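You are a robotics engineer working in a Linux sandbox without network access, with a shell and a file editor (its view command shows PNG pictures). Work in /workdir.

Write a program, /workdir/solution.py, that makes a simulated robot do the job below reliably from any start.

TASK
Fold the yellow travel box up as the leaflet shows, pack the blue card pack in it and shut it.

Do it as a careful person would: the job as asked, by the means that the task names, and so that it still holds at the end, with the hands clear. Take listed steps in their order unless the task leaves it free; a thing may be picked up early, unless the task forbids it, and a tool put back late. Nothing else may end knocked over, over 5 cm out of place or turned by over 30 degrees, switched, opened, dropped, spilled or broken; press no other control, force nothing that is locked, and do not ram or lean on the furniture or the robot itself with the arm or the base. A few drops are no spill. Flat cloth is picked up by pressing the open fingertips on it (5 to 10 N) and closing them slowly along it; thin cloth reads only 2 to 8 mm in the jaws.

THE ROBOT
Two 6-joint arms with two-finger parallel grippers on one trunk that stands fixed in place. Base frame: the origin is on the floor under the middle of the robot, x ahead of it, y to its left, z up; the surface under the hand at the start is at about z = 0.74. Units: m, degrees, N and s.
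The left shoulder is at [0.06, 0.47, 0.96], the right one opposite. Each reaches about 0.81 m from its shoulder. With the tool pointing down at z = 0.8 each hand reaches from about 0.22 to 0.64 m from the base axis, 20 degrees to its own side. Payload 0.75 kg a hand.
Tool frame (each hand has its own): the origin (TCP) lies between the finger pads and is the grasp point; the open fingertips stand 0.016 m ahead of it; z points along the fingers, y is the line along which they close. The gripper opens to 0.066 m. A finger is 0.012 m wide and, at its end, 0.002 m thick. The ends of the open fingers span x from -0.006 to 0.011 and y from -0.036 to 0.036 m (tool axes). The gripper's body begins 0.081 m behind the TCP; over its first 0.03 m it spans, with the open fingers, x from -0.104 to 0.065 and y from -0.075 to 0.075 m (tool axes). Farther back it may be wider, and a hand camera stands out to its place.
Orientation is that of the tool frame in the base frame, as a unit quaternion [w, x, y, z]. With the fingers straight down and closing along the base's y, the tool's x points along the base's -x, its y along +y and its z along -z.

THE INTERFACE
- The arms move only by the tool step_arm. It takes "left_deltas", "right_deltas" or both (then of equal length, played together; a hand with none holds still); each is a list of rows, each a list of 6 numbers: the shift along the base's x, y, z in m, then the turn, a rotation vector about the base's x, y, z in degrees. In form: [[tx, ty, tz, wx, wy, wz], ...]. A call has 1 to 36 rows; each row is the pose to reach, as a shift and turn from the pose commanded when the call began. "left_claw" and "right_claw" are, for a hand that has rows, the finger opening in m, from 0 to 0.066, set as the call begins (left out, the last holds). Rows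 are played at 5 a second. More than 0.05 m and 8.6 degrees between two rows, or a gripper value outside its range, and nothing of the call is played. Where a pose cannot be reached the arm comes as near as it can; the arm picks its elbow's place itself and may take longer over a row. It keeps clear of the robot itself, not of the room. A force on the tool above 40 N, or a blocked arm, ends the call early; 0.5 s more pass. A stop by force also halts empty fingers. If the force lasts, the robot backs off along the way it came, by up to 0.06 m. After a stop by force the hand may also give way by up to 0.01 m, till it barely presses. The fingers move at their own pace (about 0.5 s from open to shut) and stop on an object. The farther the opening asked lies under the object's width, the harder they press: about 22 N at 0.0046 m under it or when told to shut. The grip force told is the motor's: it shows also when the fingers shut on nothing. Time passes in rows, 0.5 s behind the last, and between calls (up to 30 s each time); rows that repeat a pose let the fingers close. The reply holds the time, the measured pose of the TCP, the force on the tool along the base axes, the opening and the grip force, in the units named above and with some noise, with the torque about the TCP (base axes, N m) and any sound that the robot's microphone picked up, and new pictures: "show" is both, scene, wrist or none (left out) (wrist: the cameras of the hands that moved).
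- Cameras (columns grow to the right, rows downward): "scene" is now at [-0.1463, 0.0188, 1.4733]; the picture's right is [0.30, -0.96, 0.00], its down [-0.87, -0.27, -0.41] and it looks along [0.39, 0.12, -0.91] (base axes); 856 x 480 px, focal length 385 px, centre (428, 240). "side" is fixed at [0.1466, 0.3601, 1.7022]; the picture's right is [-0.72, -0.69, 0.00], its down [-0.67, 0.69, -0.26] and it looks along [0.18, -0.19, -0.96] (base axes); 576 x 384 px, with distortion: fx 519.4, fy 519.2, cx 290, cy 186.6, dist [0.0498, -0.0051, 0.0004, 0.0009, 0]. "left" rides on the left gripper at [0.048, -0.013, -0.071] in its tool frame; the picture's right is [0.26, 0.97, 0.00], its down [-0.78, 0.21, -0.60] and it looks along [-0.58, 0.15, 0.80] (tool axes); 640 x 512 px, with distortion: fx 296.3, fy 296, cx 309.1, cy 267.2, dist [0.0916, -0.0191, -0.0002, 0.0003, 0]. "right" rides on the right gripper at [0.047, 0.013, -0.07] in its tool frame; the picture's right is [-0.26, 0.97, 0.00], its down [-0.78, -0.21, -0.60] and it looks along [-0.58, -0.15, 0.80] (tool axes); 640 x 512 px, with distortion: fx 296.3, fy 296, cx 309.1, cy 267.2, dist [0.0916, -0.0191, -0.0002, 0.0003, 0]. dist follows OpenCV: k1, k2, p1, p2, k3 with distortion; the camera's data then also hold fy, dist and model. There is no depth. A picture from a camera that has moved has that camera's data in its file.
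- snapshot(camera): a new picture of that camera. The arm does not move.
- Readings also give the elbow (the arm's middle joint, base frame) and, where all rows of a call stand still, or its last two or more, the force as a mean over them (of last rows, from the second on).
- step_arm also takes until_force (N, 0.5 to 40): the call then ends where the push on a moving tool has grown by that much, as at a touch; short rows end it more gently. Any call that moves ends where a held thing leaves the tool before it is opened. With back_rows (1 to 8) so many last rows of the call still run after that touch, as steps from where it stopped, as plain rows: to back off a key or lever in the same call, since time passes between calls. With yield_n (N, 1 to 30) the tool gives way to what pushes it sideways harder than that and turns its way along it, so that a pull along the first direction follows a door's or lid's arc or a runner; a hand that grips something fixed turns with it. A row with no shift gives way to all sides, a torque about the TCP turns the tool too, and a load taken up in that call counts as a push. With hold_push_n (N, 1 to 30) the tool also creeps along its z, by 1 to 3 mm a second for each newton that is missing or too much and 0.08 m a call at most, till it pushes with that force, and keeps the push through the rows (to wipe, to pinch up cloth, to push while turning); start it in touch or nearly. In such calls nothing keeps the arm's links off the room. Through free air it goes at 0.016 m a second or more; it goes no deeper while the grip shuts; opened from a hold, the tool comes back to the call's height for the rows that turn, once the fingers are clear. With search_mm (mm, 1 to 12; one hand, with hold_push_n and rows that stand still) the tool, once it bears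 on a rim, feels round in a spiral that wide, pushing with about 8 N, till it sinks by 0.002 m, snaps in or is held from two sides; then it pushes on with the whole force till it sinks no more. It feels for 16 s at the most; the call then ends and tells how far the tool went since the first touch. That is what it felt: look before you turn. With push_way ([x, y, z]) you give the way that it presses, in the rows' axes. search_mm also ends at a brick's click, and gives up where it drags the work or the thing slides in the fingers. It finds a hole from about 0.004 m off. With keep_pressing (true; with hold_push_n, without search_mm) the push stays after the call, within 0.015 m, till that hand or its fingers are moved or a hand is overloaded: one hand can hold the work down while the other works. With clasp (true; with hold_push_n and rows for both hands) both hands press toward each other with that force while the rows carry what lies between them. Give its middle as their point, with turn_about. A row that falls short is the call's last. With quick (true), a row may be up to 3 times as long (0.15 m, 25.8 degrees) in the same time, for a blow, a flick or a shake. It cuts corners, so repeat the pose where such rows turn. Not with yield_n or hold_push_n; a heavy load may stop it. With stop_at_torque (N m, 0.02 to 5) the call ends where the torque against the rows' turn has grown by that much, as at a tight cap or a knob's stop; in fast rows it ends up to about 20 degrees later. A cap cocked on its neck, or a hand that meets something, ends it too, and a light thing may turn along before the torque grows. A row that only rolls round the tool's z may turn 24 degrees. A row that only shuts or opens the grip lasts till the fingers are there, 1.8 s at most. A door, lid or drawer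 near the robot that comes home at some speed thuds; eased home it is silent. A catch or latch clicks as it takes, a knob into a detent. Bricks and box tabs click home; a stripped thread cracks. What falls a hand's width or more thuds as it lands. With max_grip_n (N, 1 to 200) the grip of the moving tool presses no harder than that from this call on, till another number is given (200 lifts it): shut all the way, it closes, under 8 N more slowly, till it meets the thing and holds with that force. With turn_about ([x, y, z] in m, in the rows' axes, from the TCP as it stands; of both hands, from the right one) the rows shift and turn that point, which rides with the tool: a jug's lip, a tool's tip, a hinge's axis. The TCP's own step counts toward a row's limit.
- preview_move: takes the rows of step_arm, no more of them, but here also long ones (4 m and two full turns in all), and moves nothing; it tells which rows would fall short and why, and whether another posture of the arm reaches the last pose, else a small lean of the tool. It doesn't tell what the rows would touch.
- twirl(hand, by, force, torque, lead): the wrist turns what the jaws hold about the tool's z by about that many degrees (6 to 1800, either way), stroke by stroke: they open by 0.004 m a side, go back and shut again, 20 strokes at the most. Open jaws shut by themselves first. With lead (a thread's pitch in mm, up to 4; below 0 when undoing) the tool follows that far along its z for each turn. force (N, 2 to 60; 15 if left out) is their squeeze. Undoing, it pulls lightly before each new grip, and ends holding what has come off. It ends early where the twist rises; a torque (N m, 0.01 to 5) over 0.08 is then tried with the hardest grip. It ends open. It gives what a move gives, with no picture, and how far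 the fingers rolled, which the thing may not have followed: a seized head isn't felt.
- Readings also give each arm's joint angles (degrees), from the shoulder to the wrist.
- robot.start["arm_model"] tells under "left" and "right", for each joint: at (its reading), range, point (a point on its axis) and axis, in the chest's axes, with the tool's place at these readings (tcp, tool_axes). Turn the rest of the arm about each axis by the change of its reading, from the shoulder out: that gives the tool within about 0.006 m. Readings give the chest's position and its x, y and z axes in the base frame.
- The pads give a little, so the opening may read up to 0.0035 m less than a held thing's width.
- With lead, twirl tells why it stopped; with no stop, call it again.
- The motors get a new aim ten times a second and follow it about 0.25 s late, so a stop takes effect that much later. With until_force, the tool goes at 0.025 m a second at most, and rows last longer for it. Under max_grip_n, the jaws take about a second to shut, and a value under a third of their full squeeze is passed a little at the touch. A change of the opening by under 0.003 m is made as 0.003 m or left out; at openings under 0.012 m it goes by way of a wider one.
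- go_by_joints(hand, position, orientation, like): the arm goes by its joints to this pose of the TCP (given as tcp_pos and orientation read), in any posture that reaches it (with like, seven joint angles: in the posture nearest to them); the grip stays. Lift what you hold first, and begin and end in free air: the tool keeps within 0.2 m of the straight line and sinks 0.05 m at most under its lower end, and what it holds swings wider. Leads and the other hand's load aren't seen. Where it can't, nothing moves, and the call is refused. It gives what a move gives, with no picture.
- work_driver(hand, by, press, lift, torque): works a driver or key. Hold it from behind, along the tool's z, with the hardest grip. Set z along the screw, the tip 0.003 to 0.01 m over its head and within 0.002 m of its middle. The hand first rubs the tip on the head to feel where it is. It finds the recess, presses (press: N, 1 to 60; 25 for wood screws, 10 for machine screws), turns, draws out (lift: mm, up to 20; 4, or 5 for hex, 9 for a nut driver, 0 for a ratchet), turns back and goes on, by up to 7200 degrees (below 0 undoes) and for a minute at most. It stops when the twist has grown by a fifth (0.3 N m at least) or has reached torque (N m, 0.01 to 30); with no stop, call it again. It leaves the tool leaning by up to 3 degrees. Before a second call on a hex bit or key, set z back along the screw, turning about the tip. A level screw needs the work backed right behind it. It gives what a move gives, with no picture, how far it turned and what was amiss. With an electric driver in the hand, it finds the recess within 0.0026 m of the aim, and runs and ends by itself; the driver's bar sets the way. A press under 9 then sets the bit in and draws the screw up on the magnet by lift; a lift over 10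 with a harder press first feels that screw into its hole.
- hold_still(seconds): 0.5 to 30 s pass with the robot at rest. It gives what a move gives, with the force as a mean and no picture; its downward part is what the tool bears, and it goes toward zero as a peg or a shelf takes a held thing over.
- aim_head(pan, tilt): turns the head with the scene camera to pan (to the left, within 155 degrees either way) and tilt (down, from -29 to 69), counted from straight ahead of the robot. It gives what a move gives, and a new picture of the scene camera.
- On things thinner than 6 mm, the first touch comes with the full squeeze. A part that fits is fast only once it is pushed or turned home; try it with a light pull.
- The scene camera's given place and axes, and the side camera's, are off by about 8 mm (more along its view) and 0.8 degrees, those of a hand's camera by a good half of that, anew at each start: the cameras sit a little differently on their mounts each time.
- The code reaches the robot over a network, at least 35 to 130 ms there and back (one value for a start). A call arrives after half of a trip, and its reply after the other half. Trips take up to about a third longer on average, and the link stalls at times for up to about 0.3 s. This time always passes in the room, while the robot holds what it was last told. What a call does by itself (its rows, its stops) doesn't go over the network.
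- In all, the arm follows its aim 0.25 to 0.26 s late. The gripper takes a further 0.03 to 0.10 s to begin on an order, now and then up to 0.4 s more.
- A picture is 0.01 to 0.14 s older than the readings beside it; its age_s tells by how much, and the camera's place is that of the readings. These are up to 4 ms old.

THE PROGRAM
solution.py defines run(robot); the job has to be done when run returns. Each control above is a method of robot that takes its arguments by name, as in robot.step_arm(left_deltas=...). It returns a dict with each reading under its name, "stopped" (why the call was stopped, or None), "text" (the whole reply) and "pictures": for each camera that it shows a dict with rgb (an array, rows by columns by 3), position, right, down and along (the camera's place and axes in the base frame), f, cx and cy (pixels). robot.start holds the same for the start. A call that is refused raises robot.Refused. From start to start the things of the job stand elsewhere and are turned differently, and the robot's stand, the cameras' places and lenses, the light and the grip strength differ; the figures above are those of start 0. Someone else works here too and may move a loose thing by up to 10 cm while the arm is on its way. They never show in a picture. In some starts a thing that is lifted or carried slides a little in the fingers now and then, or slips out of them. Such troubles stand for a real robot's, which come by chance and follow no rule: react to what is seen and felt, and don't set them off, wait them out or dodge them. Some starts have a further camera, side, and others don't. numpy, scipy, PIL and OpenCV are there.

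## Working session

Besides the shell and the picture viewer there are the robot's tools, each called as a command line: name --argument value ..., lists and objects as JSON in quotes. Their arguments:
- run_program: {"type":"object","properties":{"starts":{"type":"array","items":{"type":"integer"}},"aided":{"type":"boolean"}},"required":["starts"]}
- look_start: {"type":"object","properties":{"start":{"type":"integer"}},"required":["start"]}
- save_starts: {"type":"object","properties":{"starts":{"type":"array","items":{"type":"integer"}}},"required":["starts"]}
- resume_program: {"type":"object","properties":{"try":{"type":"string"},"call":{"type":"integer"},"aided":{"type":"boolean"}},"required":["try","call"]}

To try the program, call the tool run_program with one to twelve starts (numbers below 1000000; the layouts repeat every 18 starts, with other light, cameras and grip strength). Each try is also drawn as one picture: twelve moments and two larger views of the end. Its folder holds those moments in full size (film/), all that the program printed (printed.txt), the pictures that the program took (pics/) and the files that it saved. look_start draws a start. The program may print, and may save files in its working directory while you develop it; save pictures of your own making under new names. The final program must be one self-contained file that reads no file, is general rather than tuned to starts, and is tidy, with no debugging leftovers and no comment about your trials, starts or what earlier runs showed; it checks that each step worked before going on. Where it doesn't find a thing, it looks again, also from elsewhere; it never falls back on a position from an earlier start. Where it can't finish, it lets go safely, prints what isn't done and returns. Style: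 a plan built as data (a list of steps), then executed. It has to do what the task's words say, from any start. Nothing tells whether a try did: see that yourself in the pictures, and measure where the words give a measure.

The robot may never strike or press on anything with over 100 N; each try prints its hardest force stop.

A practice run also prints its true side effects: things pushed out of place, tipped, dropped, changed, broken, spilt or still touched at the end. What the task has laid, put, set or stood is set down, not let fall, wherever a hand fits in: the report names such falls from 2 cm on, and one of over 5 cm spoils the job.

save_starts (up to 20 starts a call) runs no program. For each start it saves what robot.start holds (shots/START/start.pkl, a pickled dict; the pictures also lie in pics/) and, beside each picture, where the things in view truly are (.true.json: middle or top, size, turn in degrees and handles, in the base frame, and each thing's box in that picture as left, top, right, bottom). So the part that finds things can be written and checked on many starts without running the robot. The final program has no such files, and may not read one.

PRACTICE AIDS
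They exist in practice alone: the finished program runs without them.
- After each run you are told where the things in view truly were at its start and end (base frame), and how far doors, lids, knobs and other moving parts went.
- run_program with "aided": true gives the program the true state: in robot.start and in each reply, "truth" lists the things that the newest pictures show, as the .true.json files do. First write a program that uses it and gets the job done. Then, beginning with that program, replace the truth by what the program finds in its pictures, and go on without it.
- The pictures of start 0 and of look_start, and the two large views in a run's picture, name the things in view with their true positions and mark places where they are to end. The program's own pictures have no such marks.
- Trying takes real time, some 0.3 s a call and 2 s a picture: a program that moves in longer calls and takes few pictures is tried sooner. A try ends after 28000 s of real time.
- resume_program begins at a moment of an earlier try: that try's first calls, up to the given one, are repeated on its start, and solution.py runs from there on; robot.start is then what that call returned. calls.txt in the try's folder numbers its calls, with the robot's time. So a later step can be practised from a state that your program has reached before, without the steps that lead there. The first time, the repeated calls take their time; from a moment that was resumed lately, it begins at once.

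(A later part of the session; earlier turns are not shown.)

```bash
cd /workdir && sed -n 1700,2100p solution.py
```

```text
        self.move({hand: [self.aim(hand)]}, grip={hand: 0.04}, pause=3)
        self.belief.expect_all(rest)
        self.move({hand: [drawn_back(self.aim(hand), 0.075)]}, show="wrist")
        self.measure(hand, *list(rest.items())[-1])

    def astride(self, hand, u, v, w, lean, width, *push):
        """A stop with the fingers on either side of a side wall, given by the inner fingertip's place (mm)."""
        side = SIDE[hand]
        R = turn(-12 * DEG * Y) @ attitude(0, lean, 90 * side)
        return self.on_box(hand_at(np.array([u, v * side, w]) * MM, R, -side, width * MM), (0, push[0] * side, push[1]))

    def roll_wall(self, hand, holds):
        """Rolls a side wall's inner panel over the ears with one finger, and squeezes it home against the other."""
        def stop(*row):
            return self.astride(hand, -32, *row)

        def rising():
            if self.belief.angle(hand + " top")[0] > 30:
                return ROLL_AGAIN
            first = np.clip(self.belief.angle(hand + " outer")[0] - 6, 16, 65)
            rows = [(90.6 + 97.4 * np.cos(a), 97.4 * np.sin(a) - 17, 30, 50, -1.2 * np.sin(a), 1.2 * np.cos(a))
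                    for a in np.linspace(first, 80, 6) * DEG]
            return [(rows[0][0] + 14, *rows[0][1:4], 0, 0)] + rows + ROLL_OVER

        poses = [stop(*row)[0] for row in rising() + FOLD_DOWN]
        opening = rising()[0][3] * MM
        self.hold(other(hand), holds, self.sweep(hand, poses, opening))
        self.travel(hand, drawn_back(poses[0], 0.06), opening, show="wrist")
        self.look(hand)
        self.move({hand: [stop(*rising()[0])]})
        self.move({hand: [stop(*row) for row in rising()]}, speed=0.04)
        for before, row in zip(ROLL_OVER[-1:] + FOLD_DOWN, FOLD_DOWN):
            self.move({hand: [stop(*row)]}, speed=0.03, spin=15, grip={hand: before[3] * MM}, pause=1)
        self.clicks = 0
        self.squeeze_home(hand, -32)

    def seat_wall(self, hand):
        """Takes a rolled wall between the fingers once more, at another place each time."""
        def stop(w):
            return self.astride(hand, u, 70, w, 0, 36, 0, 0)[0]

        u = (0, 24, -24, 0)[self.attempt]
        self.travel(hand, stop(75), 0.036, show="wrist")
        self.look(hand)
        self.move({hand: [stop(9)]}, speed=0.05)
        self.squeeze_home(hand, u)

    def squeeze_home(self, hand, u):
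        """Squeezes a wall's panels together and pushes them down, harder and harder until the tabs have clicked."""
        self.grip(hand, 0, 7, max_grip_n=8)
        self.let_go()
        for squeeze in (200, 8):
            self.grip(hand, 0, 6, max_grip_n=squeeze)
        for push in (8, 12, 16, 20, 24):
            if not self.tabs_clicked():
                self.move({hand: [self.astride(hand, u, 85, 9, 0, 6, 0, -push)]}, speed=0.02, pause=2)
        self.move({hand: [(self.tool(hand), -2 * Z)]}, speed=0.02)
        self.move({hand: [self.aim(hand)]}, grip={hand: 0.03}, pause=3, max_grip_n=200)
        self.move({hand: [drawn_back(self.aim(hand), 0.075)]}, show="wrist")
        if self.tabs_clicked():
            self.trust_wall(hand)
        else:
            self.measure_wall(hand)

    def measure_wall(self, hand):
        """A rolled wall either stands or has sprung back half open."""
        for outer, top, inner in ((90, 90, 90), (51, 58, 50)):
            self.belief.expect_all({hand + " top": top, hand + " inner": inner})
            with suppress(Failed):
                self.measure(hand, hand + " outer", outer)
                if self.belief.angle(hand + " outer")[0] > outer - 10:
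                    return

    def tabs_clicked(self):
        return self.clicks >= 2

    def trust_wall(self, hand):
        """From now on a side wall stays square; once both do, so do the front and the back."""
        self.belief.lock(*[f"{hand} {name}" for name in ("outer", "top", "inner", "front ear", "back ear")])
        if other(hand) + " outer" in self.belief.locked:
            self.belief.lock("front", "back")

    def load_pack(self):
        """Lifts the pack over the side wall, sets it down on the box's floor and sees that it lies there."""
        hand = "right"
        self.let_go()
        self.park(other(hand))
        self.find_pack_below(hand, attitude(0, 8, 180))
        if self.pack_is_in():
            return
        goal, ways = Pose([-2 * MM, 0, CARD / 2]), []
        for heading, lean in product((0, 180), (8, 13, 18, 21)):
            grip = hand_at(np.array([-12, 0, 6]) * MM, attitude(heading, lean, 180))
            ways.append((lean * 0.2 * MM, [self.pack @ grip, self.belief.frame() @ goal @ grip], grip))
        grip = self.choose(hand, ways, WIDE_OPEN, Room(self.box(), self.leaflet, ROBOT_PLATE), 3 * MM)
        self.travel(hand, raised(self.pack @ grip, 0.05), WIDE_OPEN, show="wrist")
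        if not self.locate_pack(hand):
            raise Failed("the pack has been moved")
        self.move({hand: [self.pack @ grip]}, speed=0.06)
        self.grip(hand, 0, 5)
        try:
            self.carry(hand, grip, goal)
        finally:
            self.carrying = False
            self.grip(hand, WIDE_OPEN)
        self.move({hand: [drawn_back(self.aim(hand), 0.08)]}, show="wrist")
        self.look(hand)
        self.locate_pack(hand)

    def carry(self, hand, grip, goal):
        if not 0.045 < self.arms[hand].width < 0.06:
            raise Failed("the fingers have missed the pack")
        self.carrying = True
        self.move({hand: [raised(self.aim(hand), 0.015)]}, speed=0.05)
        beside = Pose([0, -0.15, 0])
        self.move({hand: [self.on_box(raised(beside @ grip, 0.015)), self.on_box(raised(beside @ grip, 0.062)),
                          self.on_box(raised(goal @ grip, 0.062)), self.on_box(raised(goal @ grip, 0.012))]}, show="wrist")
        self.fit_box(self.picture(hand))
        self.carrying = False
        self.move({hand: [self.on_box(goal @ grip, -3 * Z)]}, speed=0.03)

    def pack_is_in(self):
        u, v, _ = self.belief.frame().inverse()(self.pack.p)
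        self.packed = -16 * MM < u < 24 * MM and abs(v) < 50 * MM
        return self.packed

    def squeeze_wing(self, hand, holds):
        """Slides the open fingers over the lid's edge, so that one tips the wing in, and squeezes the wing toward the lid."""
        side, gap, ways = SIDE[hand], 21 - 2 * self.attempt, []

        def stop(way, v, ahead, push=0):
            slant, flip = way
            lid = self.belief.poses()["lid"]
            grip = hand_at(np.array([175, v * side, ahead]) * MM, pointing(bearing(-side * (90 + slant)), flip * Z))
            return lid @ grip, lid.R @ (-side * push * Y)

        path = [(118, 4), (100, 5, 0.5), (90, 11, 2), (80, 13, 3.5), (64, 13, 3), (44, gap / 2, 2)]
        for way in product((15, 5, 25), (1, -1)):
            poses = [stop(way, *row)[0] for row in [(170, 4)] + path]
            ways.append((abs(way[0] - 15) * 0.1 * MM, poses, (way, poses)))
        way, poses = self.choose(hand, ways, 0.05, Room(self.surroundings(), self.box(but=moved_by("lid"))))
        self.hold(other(hand), holds, self.sweep(hand, poses, 0.05), self.box({hand + " wing": 150}))
        self.travel(hand, poses[0], 0.032, show="wrist")
        self.look(hand)
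        self.move({hand: [stop(way, *path[0])]})
        for part in (path[:3], path[3:5]):
            self.move({hand: [stop(way, *row) for row in part]}, speed=0.03)
        self.move({hand: [stop(way, *path[5])]}, speed=0.02, grip={hand: gap * MM}, pause=2)
        self.take(self.robot.hold_still(seconds=15))
        self.move({hand: [stop(way, 46, 20)]}, grip={hand: 0.056}, speed=0.03, pause=1)
        self.belief.expect(hand + " wing", 86, 6)
        self.move({hand: [stop(way, 150, 20)]}, show="wrist")
        self.measure(hand, hand + " wing", 86)

    def tuck_in(self, hand):
        """With the other hand behind the box, two fingers astride the lid's front edge lead the tuck flap in and press the lid shut."""
        back, side, width, reach = other(hand), SIDE[hand], 42 * MM, 31 * MM
        self.let_go()

        def stop(way, lid, tuck, force=0, opening=width, shift=(0, 0, 0)):
            flip, aside = way
            poses = fold(Pose(), {"back": 90 * DEG, "lid": lid * DEG, "tuck": tuck * DEG})
            behind = np.sqrt(width ** 2 - (reach * np.sin(tuck * DEG)) ** 2) - reach * np.cos(tuck * DEG)
            front = poses["tuck"]([0.2127 + reach, -10 * MM * side, -CARD / 2])
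            rear = poses["lid"]([0.2127 - behind, -10 * MM * side, -CARD / 2 - 1 * MM])
            lean = max(0, np.arcsin(unit(rear - front)[2]) / DEG)
            pose = hand_at(front + np.array(shift) * MM, turn(-side * aside * DEG * X) @ attitude(flip * 90, lean, 180), flip, width)
            pose = pose @ Pose([0, flip * (opening - width) / 2, 0])
            return self.on_box(pose, force * poses["tuck"].R[:, 2] + 1.5 * poses["lid"].R[:, 2] * (force > 0))

        def pressing(lid, lean, opening=width, force=2):
            flip, aside = way
            rear = fold(Pose(), {"back": 90 * DEG, "lid": lid * DEG})["lid"]([0.175, -10 * MM * side, -CARD / 2])
            R = turn(-side * aside * DEG * X) @ attitude(flip * 90, lean, 180)
            return self.on_box(hand_at(rear, R, -flip, opening), -force * Z)

        lid, tuck = self.belief.angle("lid")[0], self.belief.angle("tuck")[0]
        path = [(lid, tuck, 0, width, (-3, 0, 14)), (lid, tuck, 0), (lid + 5, tuck + 15, 1), (50, 82, 3), (57, 96, 3), (61, 104, 3), (64, 106, 3), (71, 104, 3)]
        ways = []
        for way in product((1, -1), (10, 20, 0)):
            poses = [stop(way, *row)[0] for row in path]
            ways.append((abs(way[1] - 10) * 0.1 * MM, poses, (way, poses)))
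        way, poses = self.choose(hand, ways, WIDE_OPEN, Room(self.surroundings(), self.box(but=moved_by("lid"))))
        ways = []
        for heading, lean, toward in product((-40, -20, 60, -120), (35, 45), (50, 65)):
            pose = hand_at(np.array([60.5, -10 * side, 36]) * MM, attitude(-heading * side, lean, -toward * side))
            ways.append((0, [self.belief.frame() @ pose], pose))
        brace = self.choose(back, ways, 0, Room(self.surroundings(), self.box(), arm=self.sweep(hand, poses, width)))
        self.park(hand)
        self.travel(back, self.belief.frame() @ Pose(brace.p + [0.015, 0, 0.015], brace.R), 0, show="wrist")
        self.look(back)
        self.move({back: [self.on_box(brace)]}, speed=0.04)
        self.travel(hand, raised(poses[0], 0.03), width, show="wrist")
        self.look(hand)
        self.move({hand: [stop(way, *row) for row in path[:2]]}, speed=0.04)
        more = {each: np.zeros(3) for each in HANDS}
        for part in (path[2:4], path[4:5], path[5:6], path[6:7], path[6:7], path[7:]):
            stops = [stop(way, *row) for row in part]
            self.move({hand: [(pose, push + more[hand]) for pose, push in stops],
                       back: [(self.on_box(brace)[0], more[back] - 0.7 * push * [1, 1, 0]) for _, push in stops]}, speed=0.03)
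            for each in HANDS:
                more[each] = more[each] + 0.7 * self.arms[each].lacking()
        self.move({hand: [pressing(72, 18), pressing(74, 8)], back: [self.on_box(brace)]}, speed=0.03)
        self.move({hand: [pressing(74, 8, WIDE_OPEN)]}, grip={hand: WIDE_OPEN}, speed=0.03, pause=1)
        self.move({hand: [pressing(82, 8, WIDE_OPEN), pressing(90, 8, WIDE_OPEN, 6)]}, speed=0.02, pause=3)
        self.take(self.robot.hold_still(seconds=15))
        self.move({hand: [raised(self.aim(hand), 0.004), raised(self.aim(hand), 0.07)],
                   back: [self.on_box(Pose(brace.p + [0.008, 0, 0.004], brace.R)), self.on_box(Pose(brace.p + [0.015, 0, 0.04], brace.R))]},
                  speed=0.05, show="wrist")
        self.belief.expect("tuck", 90, 4)
        self.measure(hand, "lid", 90)
        if self.belief.angle("lid")[0] < 70:
            self.measure(hand, "tuck", 55)

    def press_lid(self, hand):
        """Presses the closed fingers down on the lid near its front edge, and sees that it stays down."""
        spot = np.array([-35, 10 * SIDE[hand], 47]) * MM
        ways = [(cost, [self.belief.frame() @ hand_at(spot, R)], hand_at(spot, R)) for cost, R in pressing_attitudes(hand)
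                if abs(R[0, 1]) > 0.9 and abs(R[1, 2]) < 0.1]
        pose = self.choose(hand, ways, 0, Room(self.surroundings(), self.box(), arm=[self.body(other(hand))]))
        self.travel(hand, self.belief.frame() @ raised(pose, 0.06), WIDE_OPEN, show="wrist")
        self.look(hand)
        self.move({hand: [self.on_box(raised(pose, 0.03))]}, grip={hand: 0}, pause=2)
        self.move({hand: [self.on_box(raised(pose, 6 * MM)), self.on_box(pose, -(6 + 2 * self.attempt) * Z)]}, speed=0.03, pause=30)
        self.move({hand: [self.on_box(raised(pose, 2 * MM)), self.on_box(raised(pose, 0.03))]})
        self.move({hand: [self.on_box(raised(pose, 0.07))]}, grip={hand: WIDE_OPEN}, pause=2, show="wrist")
        self.measure(hand, "lid", 90)
        if not self.meets({"lid": (77, 100)}):
            raise Failed("the lid stands ajar")


WING = Flap("left wing", (160, 120.5), 90, 0.08, Holds((170, 150, 135), (0, 20, -25, -50)),
            lean={0: 35}, back={0: 5, 15: 8}, squeeze={10: 3, 30: 1.5}, slide=22, rub=(13, 9))
BACK = Flap("back", (165, 82.8), 90, 0.19, Holds((0, -20, -40), (0, -20, -40, -60)),
            lean={0: 52}, back={0: 1, 10: 8, 25: 13, 45: 18}, squeeze={15: 1.5, 60: 0.5}, depth=50, lowest=2)
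FRONT = Flap("front", (-102, 62), 180, 0.19, Holds((20, 33, 10), (0, -15, -30, -45, -60)),
             lean={0: 28, 40: 25, 70: 25, 153: 42}, back={0: 10, 80: 11}, squeeze={5: 3, 25: 1.5, 50: 0}, steer=0.7,
             stirs={"left front ear": -13, "right front ear": -13})


BESIDE_FLOOR = Holds((-12, -24, 0), (-110, -120, -130, -150), 0.05)
BACK_OVER = Sweep("back", 158, 2, [(180, 70), (180, 70), (130, 68)], [(160, 58, 105), (160, 55, 72), (168, 50, 66)],
                  BESIDE_FLOOR, rest=0.57,
                  stirs={"lid": 7, "front": 78, "left back ear": -11, "right back ear": -11, "left wing": 14})


BACK_HALF = Sweep("back", 118, 2, [(180, 70), (180, 70), (160, 69)], [(160, 58, 105), (160, 56, 80), (164, 52, 69)],
                  BESIDE_FLOOR, rest=0.57)
FRONT_NUDGE = Sweep("front", 96, 3, [(-92, 50)] * 2, [(-80, 25, 120)] * 2,
                    Holds((0, -15, 15, -30), (20, 0, -25, -45, -65, -115, -140)), 1, 0.92)


def lid_back(angle):
    return Twist("lid", (122, 64), (35, 25, 45), [{"back": 92, "lid": 0}, {"back": 92, "lid": -angle}, {"back": 91, "lid": -0.55 * angle}],
                 (-4, 0, 0), Holds((-20, -35, -5), (0, 25, -25, 45, -45)), 5)


FLOOR_FRONT = Holds((-20, -35), (45, 60, -45, -60))
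TUCK = Twist("tuck", (236, 60), (28, 22), [{"tuck": 92}, {"tuck": 48}], (0, 0, 0), FLOOR_FRONT, 1)


LID_DOWN = Twist("tuck", (236, 60), (18, 12, 25), [{"lid": 52}, {"lid": 28}], (0, 0, -4), None, 10)


def wing(hand):
    return Twist(hand + " wing", (175, 103), (42, 45, 38, 52, 58), [{hand + " wing": 85}, {hand + " wing": 45}], (0, 0, 0), FLOOR_FRONT, 5)


def ear(hand, wall):
    side, way = SIDE[hand], {"front": -1, "back": 1}[wall]
    tilts = {"front": [(-25, 46, 104), (0, 48, 108), (20, 45, 85)], "back": [(-50, 45, 78), (-40, 45, 90), (5, 47, 110)]}[wall]
    return Sweep(f"{hand} {wall} ear", 148, 1.2, [(way * u, side * v) for u, v in ((64, 130), (74, 129), (68, 129))], tilts,
                 Holds((0, -15, 15, -30), (0, 20, -25, -45, -65)).on(side))


def side_flap(hand):
    side = SIDE[hand]
    return Flap(hand + " outer", (-8, 187.5 * side), 90 * side, 0.13, Holds((-15, -25, 0, 15), (0, -20, -30, -40)).on(side),
                lean={0: 30}, back={0: 6, 35: 9, 80: 14}, squeeze={10: 3, 30: 2, 60: 0}, slide=-16 * side, rub=(6, 5), width=0.056)


# The inner fingertip's way in rolling a side wall over: v, w (mm), lean, opening (mm), push along v and w (N).
ROLL_OVER = [(92, 82, 30, 50, -2.5, 0), (73, 79, 30, 50, -2.5, -1.5), (61, 68, 30, 50, -1.5, -2.5), (57, 59, 30, 50, 0, -3)]
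ROLL_AGAIN = [(100, 68, 32, 66, 0, 0), (85, 63, 32, 66, 0, 0), (62, 62, 32, 66, -1, 0), (47, 64, 30, 66, -2.5, 0)]
FOLD_DOWN = [(54, 49, 22, 42, 0, -3), (55, 39, 13, 38, 0, -3), (60, 28, 9, 33, 0, -2.5), (66, 18, 6, 27, 0, -2), (73, 11, 3, 19, 0, -1), (85, 9, 0, 6, 0, 0)]


# ---------------------------------------------------------------- the plan

@dataclass
class Step:
    """An action with its arguments, done with the box near a spot. It is repeated until its goal is met: either ranges for some
    creases' angles, or a test. Before a repeat, the steps that it `needs` are seen to again. An `optional` step may fall short."""
    name: str
    action: str
    arguments: tuple = ()
    goal: object = None
    spot: object = None
    tries: int = 4
    optional: bool = False
    needs: tuple = ()

    def met(self, folder):
        return self.goal(folder) if callable(self.goal) else self.goal is not None and folder.meets(self.goal)


def move_box(name, spot):
    return Step(name, "drag_box", (spot,), lambda folder: folder.lies_at(spot))


def side_wall(hand, lid):
    flap = side_flap(hand)
    uprights = (
        Step("set the front wall upright", "sweep_round", ("left", FRONT_NUDGE), {"front": (86, 100)}, WALL_SPOT, 2, True),
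        Step("lean the lid back", "twist", (other(hand), lid_back(lid)), {"lid": (-45, 6 - 0.55 * lid), "back": (86, 96)}, WALL_SPOT, 3, True))
    roll = Step(f"fold the {hand} inner wall over the ears", "roll_wall", (hand, flap.holds),
                {hand + " outer": (82, 98), hand + " top": (70, 110)}, needs=uprights)
    return [
        *uprights,
        Step(f"raise the {hand} outer wall", "scoop", (hand, flap, 70), {hand + " outer": (22, 100)}, WALL_SPOT, 6),
        roll,
        Step(f"click the {hand} wall's tabs home", "seat_wall", (hand,), Folder.tabs_clicked, optional=True, needs=(roll,)),
    ]


PLAN = [
    Step("find the blank, the pack and the leaflet", "survey"),
    Step("slide the pack out of the way", "clear_pack", (), Folder.pack_is_clear),
    move_box("square the blank up", NEAR_SPOT),
    Step("match the hands to their cameras", "calibrate"),
    Step("tip a wing up as a handle", "scoop", ("left", WING, 42), {"left wing": (16, 90)}, NEAR_SPOT, 6),
    Step("raise the back wall", "raise_flap", ("left", BACK, (97, 85, 72), 20), {"back": (28, 100)}, NEAR_SPOT),
    move_box("slide the box out", BACK_SPOT),
    Step("raise the back wall clear of the leaflet", "sweep_round", ("left", BACK_HALF),
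         lambda folder: folder.limit(BACK_SPOT) > 0.39 or folder.meets({"back": (60, 100)}), BACK_SPOT),
    move_box("slide the box farther out", FRONT_SPOT),
    Step("crease the front wall", "tip_and_raise", ("left", FRONT, 153, 20), {"front": (82, 100)}, FRONT_SPOT, 6),
    Step("crease the back wall", "sweep_round", ("left", BACK_OVER), {"back": (80, 100)}, BACK_SPOT),
    *[Step(f"fold the {hand} {wall} ear in", "sweep_round", (hand, ear(hand, wall)), {f"{hand} {wall} ear": (74, 110)}, WALL_SPOT)
      for hand in HANDS for wall in ("front", "back")],
    *side_wall("right", 24),
    *side_wall("left", 45),
    Step("put the pack in the box", "load_pack", (), Folder.pack_is_in, WALL_SPOT),
    move_box("draw the box nearer", CLOSE_SPOT),
    Step("crease the tuck flap", "twist", ("right", TUCK), {"tuck": (35, 75)}, CLOSE_SPOT),
    *[Step(f"bend the {hand} wing in", "twist", (hand, wing(hand)), {hand + " wing": (30, 110)}, CLOSE_SPOT) for hand in ("right", "left")],
    *[Step(f"crease the {hand} wing", "squeeze_wing", (hand, FLOOR_FRONT), {hand + " wing": (78, 110)}, CLOSE_SPOT) for hand in HANDS],
    Step("lower the lid with the wings inside", "twist", ("right", LID_DOWN), {"lid": (20, 100)}, CLOSE_SPOT),
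    Step("tuck the flap in and shut the lid", "tuck_in", ("right",), {"lid": (70, 100)}, CLOSE_SPOT),
    Step("press the lid home", "press_lid", ("right",), tries=3),
]


def achieve(folder, step):
    """Does one step. After a mishap it backs off, finds the things again and tries once more."""
    mishap = False
    for attempt in range(step.tries):
        try:
            if mishap:
                folder.recover(step.goal if isinstance(step.goal, dict) else ())
            mishap = False
            if step.met(folder):
                return
            for earlier in step.needs if attempt else ():
                achieve(folder, earlier)
            folder.attempt = attempt
            if step.spot is not None and not folder.lies_at(step.spot, 1.7):
                with suppress(NoRoom):
                    folder.drag_box(step.spot)
            getattr(folder, step.action)(*step.arguments)
            if step.goal is None or step.met(folder):
                return
        except (Failed, ValueError, folder.robot.Refused) as trouble:
            print(f"Trying to {step.name}: {trouble}.")
            mishap = True
    if not step.optional:
        raise Failed(f"the robot could not {step.name}")
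    print(f"Going on, though the robot could not quite {step.name}.")
    if mishap:
        folder.recover(())


def run(robot):
    folder, left = Folder(robot), list(PLAN)
    try:
        while left:
            achieve(folder, left[0])
            del left[0]
    except Exception as trouble:
        print(f"Stopped, as {trouble}. Not done: {'; '.join(step.name for step in left)}.")
    try:
        folder.withdraw()
    except (Failed, robot.Refused) as trouble:
        print(f"The hands could not be parked: {trouble}.")
```

```bash
cd /workdir && (python3 -c "import black" ; python3 -c "import yapf"; python3 -c "import autopep8") 2>&1 | grep Error; awk 'length>120' solution.py | wc -l; awk 'length>130' solution.py | wc -l;  awk 'length>120 {print FILENAME":"FNR": "$0}' src/*.py | cut -c5-
```

```text
ModuleNotFoundError: No module named 'black'
ModuleNotFoundError: No module named 'yapf'
ModuleNotFoundError: No module named 'autopep8'
75
34
30_vision.py:84:     return np.where(bare, miss, np.where(down > rise, darker, lighter)), np.where(bare, fall > 0.13, np.maximum(down, rise) > 0.07)
30_vision.py:234:         clear = self.in_sight(view, beside[:, [0, 3]]).all(1) & (camera.inverse()(points)[:, 2] > 0.03) & (sample(view.blue, beside[:, 0]) < 0.18)
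30_vision.py:258:         """How well a picture bears out each of some angles of a crease: by the yellow that its panels cover, and by their edges.
30_vision.py:265:         evidence = np.clip((sample(view.yellow, pixels) - 0.33) / 0.08, -1, 1) * np.clip((sample(view.bright, pixels) - 20) / 25, 0, 1)
30_vision.py:275:             counts = np.where(bare, BLANK.cast(poses, camera.p, view.rays(camera, within), others)[0] < 0, crease != "lid")
30_vision.py:276:             scores.append(0.15 * evidence[BLANK.cast(poses, camera.p, rays, panels)[0] >= 0].sum() + edges[counts].sum())
38_room.py:37:                                          for height in (-CARD / 2, CARD / 2)]), 5 * MM) for name, panel in PANELS.items()}
38_room.py:56:                    *(tree.query(cloud, distance_upper_bound=AMPLE + berth)[0].min() - berth for tree, berth in self.trees))
40_motion.py:98:         self.take(self.robot.go_by_joints(hand=hand, position=pose.p.tolist(), orientation=[float(v) for v in (w, *xyz)], **options))
40_motion.py:147:                 call[hand + "_deltas"] = [[*(pose.p - before[hand].p).tolist(), *(rotvec(pose.R @ before[hand].R.T) / DEG).tolist()]
40_motion.py:151:             trouble, done = self.reply["stopped"] or next((key for key in self.reply if "out of reach" in key), None), 36
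40_motion.py:189:     return turn(lean * DEG * np.array([-np.sin(toward * DEG), np.cos(toward * DEG), 0])) @ turn(heading * DEG * Z) @ POINT_DOWN
45_bench.py:60:         """The joint angles along a list of poses, and the least ease on the way: none with the wrist close to the robot's plate."""
45_bench.py:71:         """Of ways (cost, poses, result), the result of the one that is best in reach and in the clear. Each pose may have its own room."""
45_bench.py:77:             clear = min(ample, *(each.clearance(pose(gripper_cloud(round(width, 2), tips))) for each, pose in zip(rooms, poses)))
45_bench.py:83:             clear = min(ample, *(each.clearance(arm_cloud(self.arms[hand].kinematics, q, width, tips)) for each, q in zip(rooms, route)))
45_bench.py:107:         ends = [(arm.kinematics.pose(q).p, room.clearance(arm_cloud(arm.kinematics, q, narrow)) - 2 * MM) for q in (start, goal)]
45_bench.py:191:             for (k, lean), (j, toward), heading, away in product(enumerate(leans), enumerate(towards), range(-180, 180, 45), (0.08, 0.12)):
45_bench.py:240:         """Finds the pack with a camera or, failing that, from the head. Tells whether it lay where it was thought to."""
45_bench.py:258:             if self.crowds(hand, np.vstack([self.box(), self.belief.frame()(PANEL_CLOUDS["floor"])]), 0.03) or self.aim(hand).p[2] < TABLE_Z + 0.05:
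45_bench.py:296:         return self.choose(hand, ways, holds.span, Room(self.surroundings(), self.box(), *clouds, arm=arm), ample=12 * MM)
45_bench.py:299:         """Lowers hands until they press on what lies near their poses. Returns how much higher than these each found it."""
50_job.py:7:     """A place for the box, unless the leaflet is so near that it would leave less than a gap, or less room from the box's middle."""
50_job.py:64:     """A panel to be led round by the closed fingers. Spots (mm) and tilts (heading, lean, toward) go from flat to bent."""
50_job.py:76:         return np.array([np.interp(degrees, np.linspace(0, self.angle, len(values)), each) for each in np.transpose(values)])
50_job.py:85:         pose = hand_at(poses[self.crease](self.spot(degrees)), belief.frame().R @ attitude(heading * side, lean, toward * side))
50_job.py:109:         return [(fold(belief.frame(), {name: np.interp(share, (0, 1), [each[name] for each in angles]) for name in CREASES})[self.panel] @ grip,
50_job.py:141:             self.travel(hand, self.choose(hand, [(k * MM, [spot], spot) for k, spot in enumerate(spots)], WIDE_OPEN, room),
50_job.py:152:             for point, R in (((-10, 130, 70), attitude(-90 * side, 25, 80 * side)), ((40, 120, 60), attitude(0, 35, 80 * side)),
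50_job.py:154:                 self.travel(hand, self.belief.frame() @ hand_at(np.array(point) * [1, side, 1] * MM, R), WIDE_OPEN, show="wrist")
50_job.py:172:         self.move({hand: [(raised(start, rise), pull), (raised(end, rise), pull), (raised(end, rise), -4 * Z)]}, speed=0.06)
50_job.py:191:         return shift < slack * 15 * MM and turned < slack * 5 * DEG and self.belief.frame().p[0] < self.limit(spot) + 9 * MM
50_job.py:210:                     ways.append((cost + k * 2 * MM, [raised(each @ grip, lift) for each, lift in zip(frames, lifts)], grip))
50_job.py:222:         self.move({hand: [raised(self.aim(hand), 4 * MM), raised(self.aim(hand), 0.07)] for hand in HANDS}, show="wrist")
50_job.py:228:         """Picks the way round for the hand, which comes in by `entry`. Also gives what the other hand must keep clear of."""
50_job.py:234:         flip, poses = self.choose(hand, ways, flap.width, Room(self.surroundings(), self.box(but=moved_by(flap.crease))))
50_job.py:249:                 self.move({hand: [stop(each) for each in np.linspace(a, b, 7)]}, speed=0.03, spin=20, show="wrist" if glance else "none")
50_job.py:256:         self.move({hand: [self.on_box(flap.stop(each, flip)[0]) for each in np.linspace(last, max(5, rest - 16), 6)]}, speed=0.06)
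50_job.py:261:         """Reaches under a flap that already stands off the table, and swings it up to the first of some angles that there is room for."""
50_job.py:279:         """While the other hand tips the box back by its lid, a fingertip slips under the front flap; then it swings the flap up."""
50_job.py:286:             lids = [fold(self.belief.frame(), self.belief.angles() | {"back": back - tilt * DEG})["lid"] for tilt in tilts]
50_job.py:316:         flip, obstacles = self.plan_lift(hand, flap, np.linspace(0, angle, 4), (0, 4, (start * along + 10 * out + 24 * Z) * MM, 0),
50_job.py:337:             self.move({hand: [stop(4, start, 5, 0, 0, 4), stop(4, start, 0, 0, 6, 4), stop(4, start, 0, 0, max(6, push), 3)],
50_job.py:340:             self.move({hand: [stop(4, way, away - height ** 2 / 80, table + height, push - height / 6) for height in np.linspace(0, rise, 4)]}, speed=0.01)
50_job.py:341:             self.move({hand: [stop(4, way, away + 1, table + rise - 1), stop(4, way, away + 7, table + rise)], other(hand): [braced(0)]}, speed=0.012)
50_job.py:343:             self.move({hand: [stop(12, start * 0.8, away, table, 5, 3, 3), stop(lean, 0, away - 4, table, 5, 2, 3)]}, speed=0.015, spin=15)
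50_job.py:366:         variant, poses = self.choose(hand, ways, 0, Room(self.surroundings(), self.box(but=moved_by(name))), 3 * MM, True)
50_job.py:384:             grip = hand_at(np.array([twist.spot[0], twist.spot[1] * side, 0]) * MM, pointing(bearing(-side * (90 + slant)), flip * Z))
50_job.py:385:             poses = [pose for a, b in zip([{}] + twist.path, twist.path[:-1]) for pose, _ in twist.stops(self.belief, grip, a, b)]
50_job.py:397:         self.move({hand: [stop for a, b in zip([{}] + twist.path, twist.path[:-1]) for stop in twist.stops(self.belief, grip, a, b, 1)]}, speed=0.05)
50_job.py:516:                           self.on_box(raised(goal @ grip, 0.062)), self.on_box(raised(goal @ grip, 0.012))]}, show="wrist")
50_job.py:527:         """Slides the open fingers over the lid's edge, so that one tips the wing in, and squeezes the wing toward the lid."""
50_job.py:555:         """With the other hand behind the box, two fingers astride the lid's front edge lead the tuck flap in and press the lid shut."""
50_job.py:566:             pose = hand_at(front + np.array(shift) * MM, turn(-side * aside * DEG * X) @ attitude(flip * 90, lean, 180), flip, width)
50_job.py:577:         path = [(lid, tuck, 0, width, (-3, 0, 14)), (lid, tuck, 0), (lid + 5, tuck + 15, 1), (50, 82, 3), (57, 96, 3), (61, 104, 3), (64, 106, 3), (71, 104, 3)]
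50_job.py:599:                        back: [(self.on_box(brace)[0], more[back] - 0.7 * push * [1, 1, 0]) for _, push in stops]}, speed=0.03)
50_job.py:607:                    back: [self.on_box(Pose(brace.p + [0.008, 0, 0.004], brace.R)), self.on_box(Pose(brace.p + [0.015, 0, 0.04], brace.R))]},
50_job.py:617:         ways = [(cost, [self.belief.frame() @ hand_at(spot, R)], hand_at(spot, R)) for cost, R in pressing_attitudes(hand)
50_job.py:623:         self.move({hand: [self.on_box(raised(pose, 6 * MM)), self.on_box(pose, -(6 + 2 * self.attempt) * Z)]}, speed=0.03, pause=30)
50_job.py:653:     return Twist("lid", (122, 64), (35, 25, 45), [{"back": 92, "lid": 0}, {"back": 92, "lid": -angle}, {"back": 91, "lid": -0.55 * angle}],
50_job.py:665:     return Twist(hand + " wing", (175, 103), (42, 45, 38, 52, 58), [{hand + " wing": 85}, {hand + " wing": 45}], (0, 0, 0), FLOOR_FRONT, 5)
50_job.py:670:     tilts = {"front": [(-25, 46, 104), (0, 48, 108), (20, 45, 85)], "back": [(-50, 45, 78), (-40, 45, 90), (5, 47, 110)]}[wall]
50_job.py:671:     return Sweep(f"{hand} {wall} ear", 148, 1.2, [(way * u, side * v) for u, v in ((64, 130), (74, 129), (68, 129))], tilts,
50_job.py:677:     return Flap(hand + " outer", (-8, 187.5 * side), 90 * side, 0.13, Holds((-15, -25, 0, 15), (0, -20, -30, -40)).on(side),
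50_job.py:678:                 lean={0: 30}, back={0: 6, 35: 9, 80: 14}, squeeze={10: 3, 30: 2, 60: 0}, slide=-16 * side, rub=(6, 5), width=0.056)
50_job.py:682: ROLL_OVER = [(92, 82, 30, 50, -2.5, 0), (73, 79, 30, 50, -2.5, -1.5), (61, 68, 30, 50, -1.5, -2.5), (57, 59, 30, 50, 0, -3)]
50_job.py:684: FOLD_DOWN = [(54, 49, 22, 42, 0, -3), (55, 39, 13, 38, 0, -3), (60, 28, 9, 33, 0, -2.5), (66, 18, 6, 27, 0, -2), (73, 11, 3, 19, 0, -1), (85, 9, 0, 6, 0, 0)]
60_plan.py:7:     """An action with its arguments, done with the box near a spot. It is repeated until its goal is met: either ranges for some
60_plan.py:8:     creases' angles, or a test. Before a repeat, the steps that it `needs` are seen to again. An `optional` step may fall short."""
60_plan.py:29:         Step("set the front wall upright", "sweep_round", ("left", FRONT_NUDGE), {"front": (86, 100)}, WALL_SPOT, 2, True),
60_plan.py:30:         Step("lean the lid back", "twist", (other(hand), lid_back(lid)), {"lid": (-45, 6 - 0.55 * lid), "back": (86, 96)}, WALL_SPOT, 3, True))
60_plan.py:37:         Step(f"click the {hand} wall's tabs home", "seat_wall", (hand,), Folder.tabs_clicked, optional=True, needs=(roll,)),
60_plan.py:54:     *[Step(f"fold the {hand} {wall} ear in", "sweep_round", (hand, ear(hand, wall)), {f"{hand} {wall} ear": (74, 110)}, WALL_SPOT)
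60_plan.py:61:     *[Step(f"bend the {hand} wing in", "twist", (hand, wing(hand)), {hand + " wing": (30, 110)}, CLOSE_SPOT) for hand in ("right", "left")],
60_plan.py:62:     *[Step(f"crease the {hand} wing", "squeeze_wing", (hand, FLOOR_FRONT), {hand + " wing": (78, 110)}, CLOSE_SPOT) for hand in HANDS],
```

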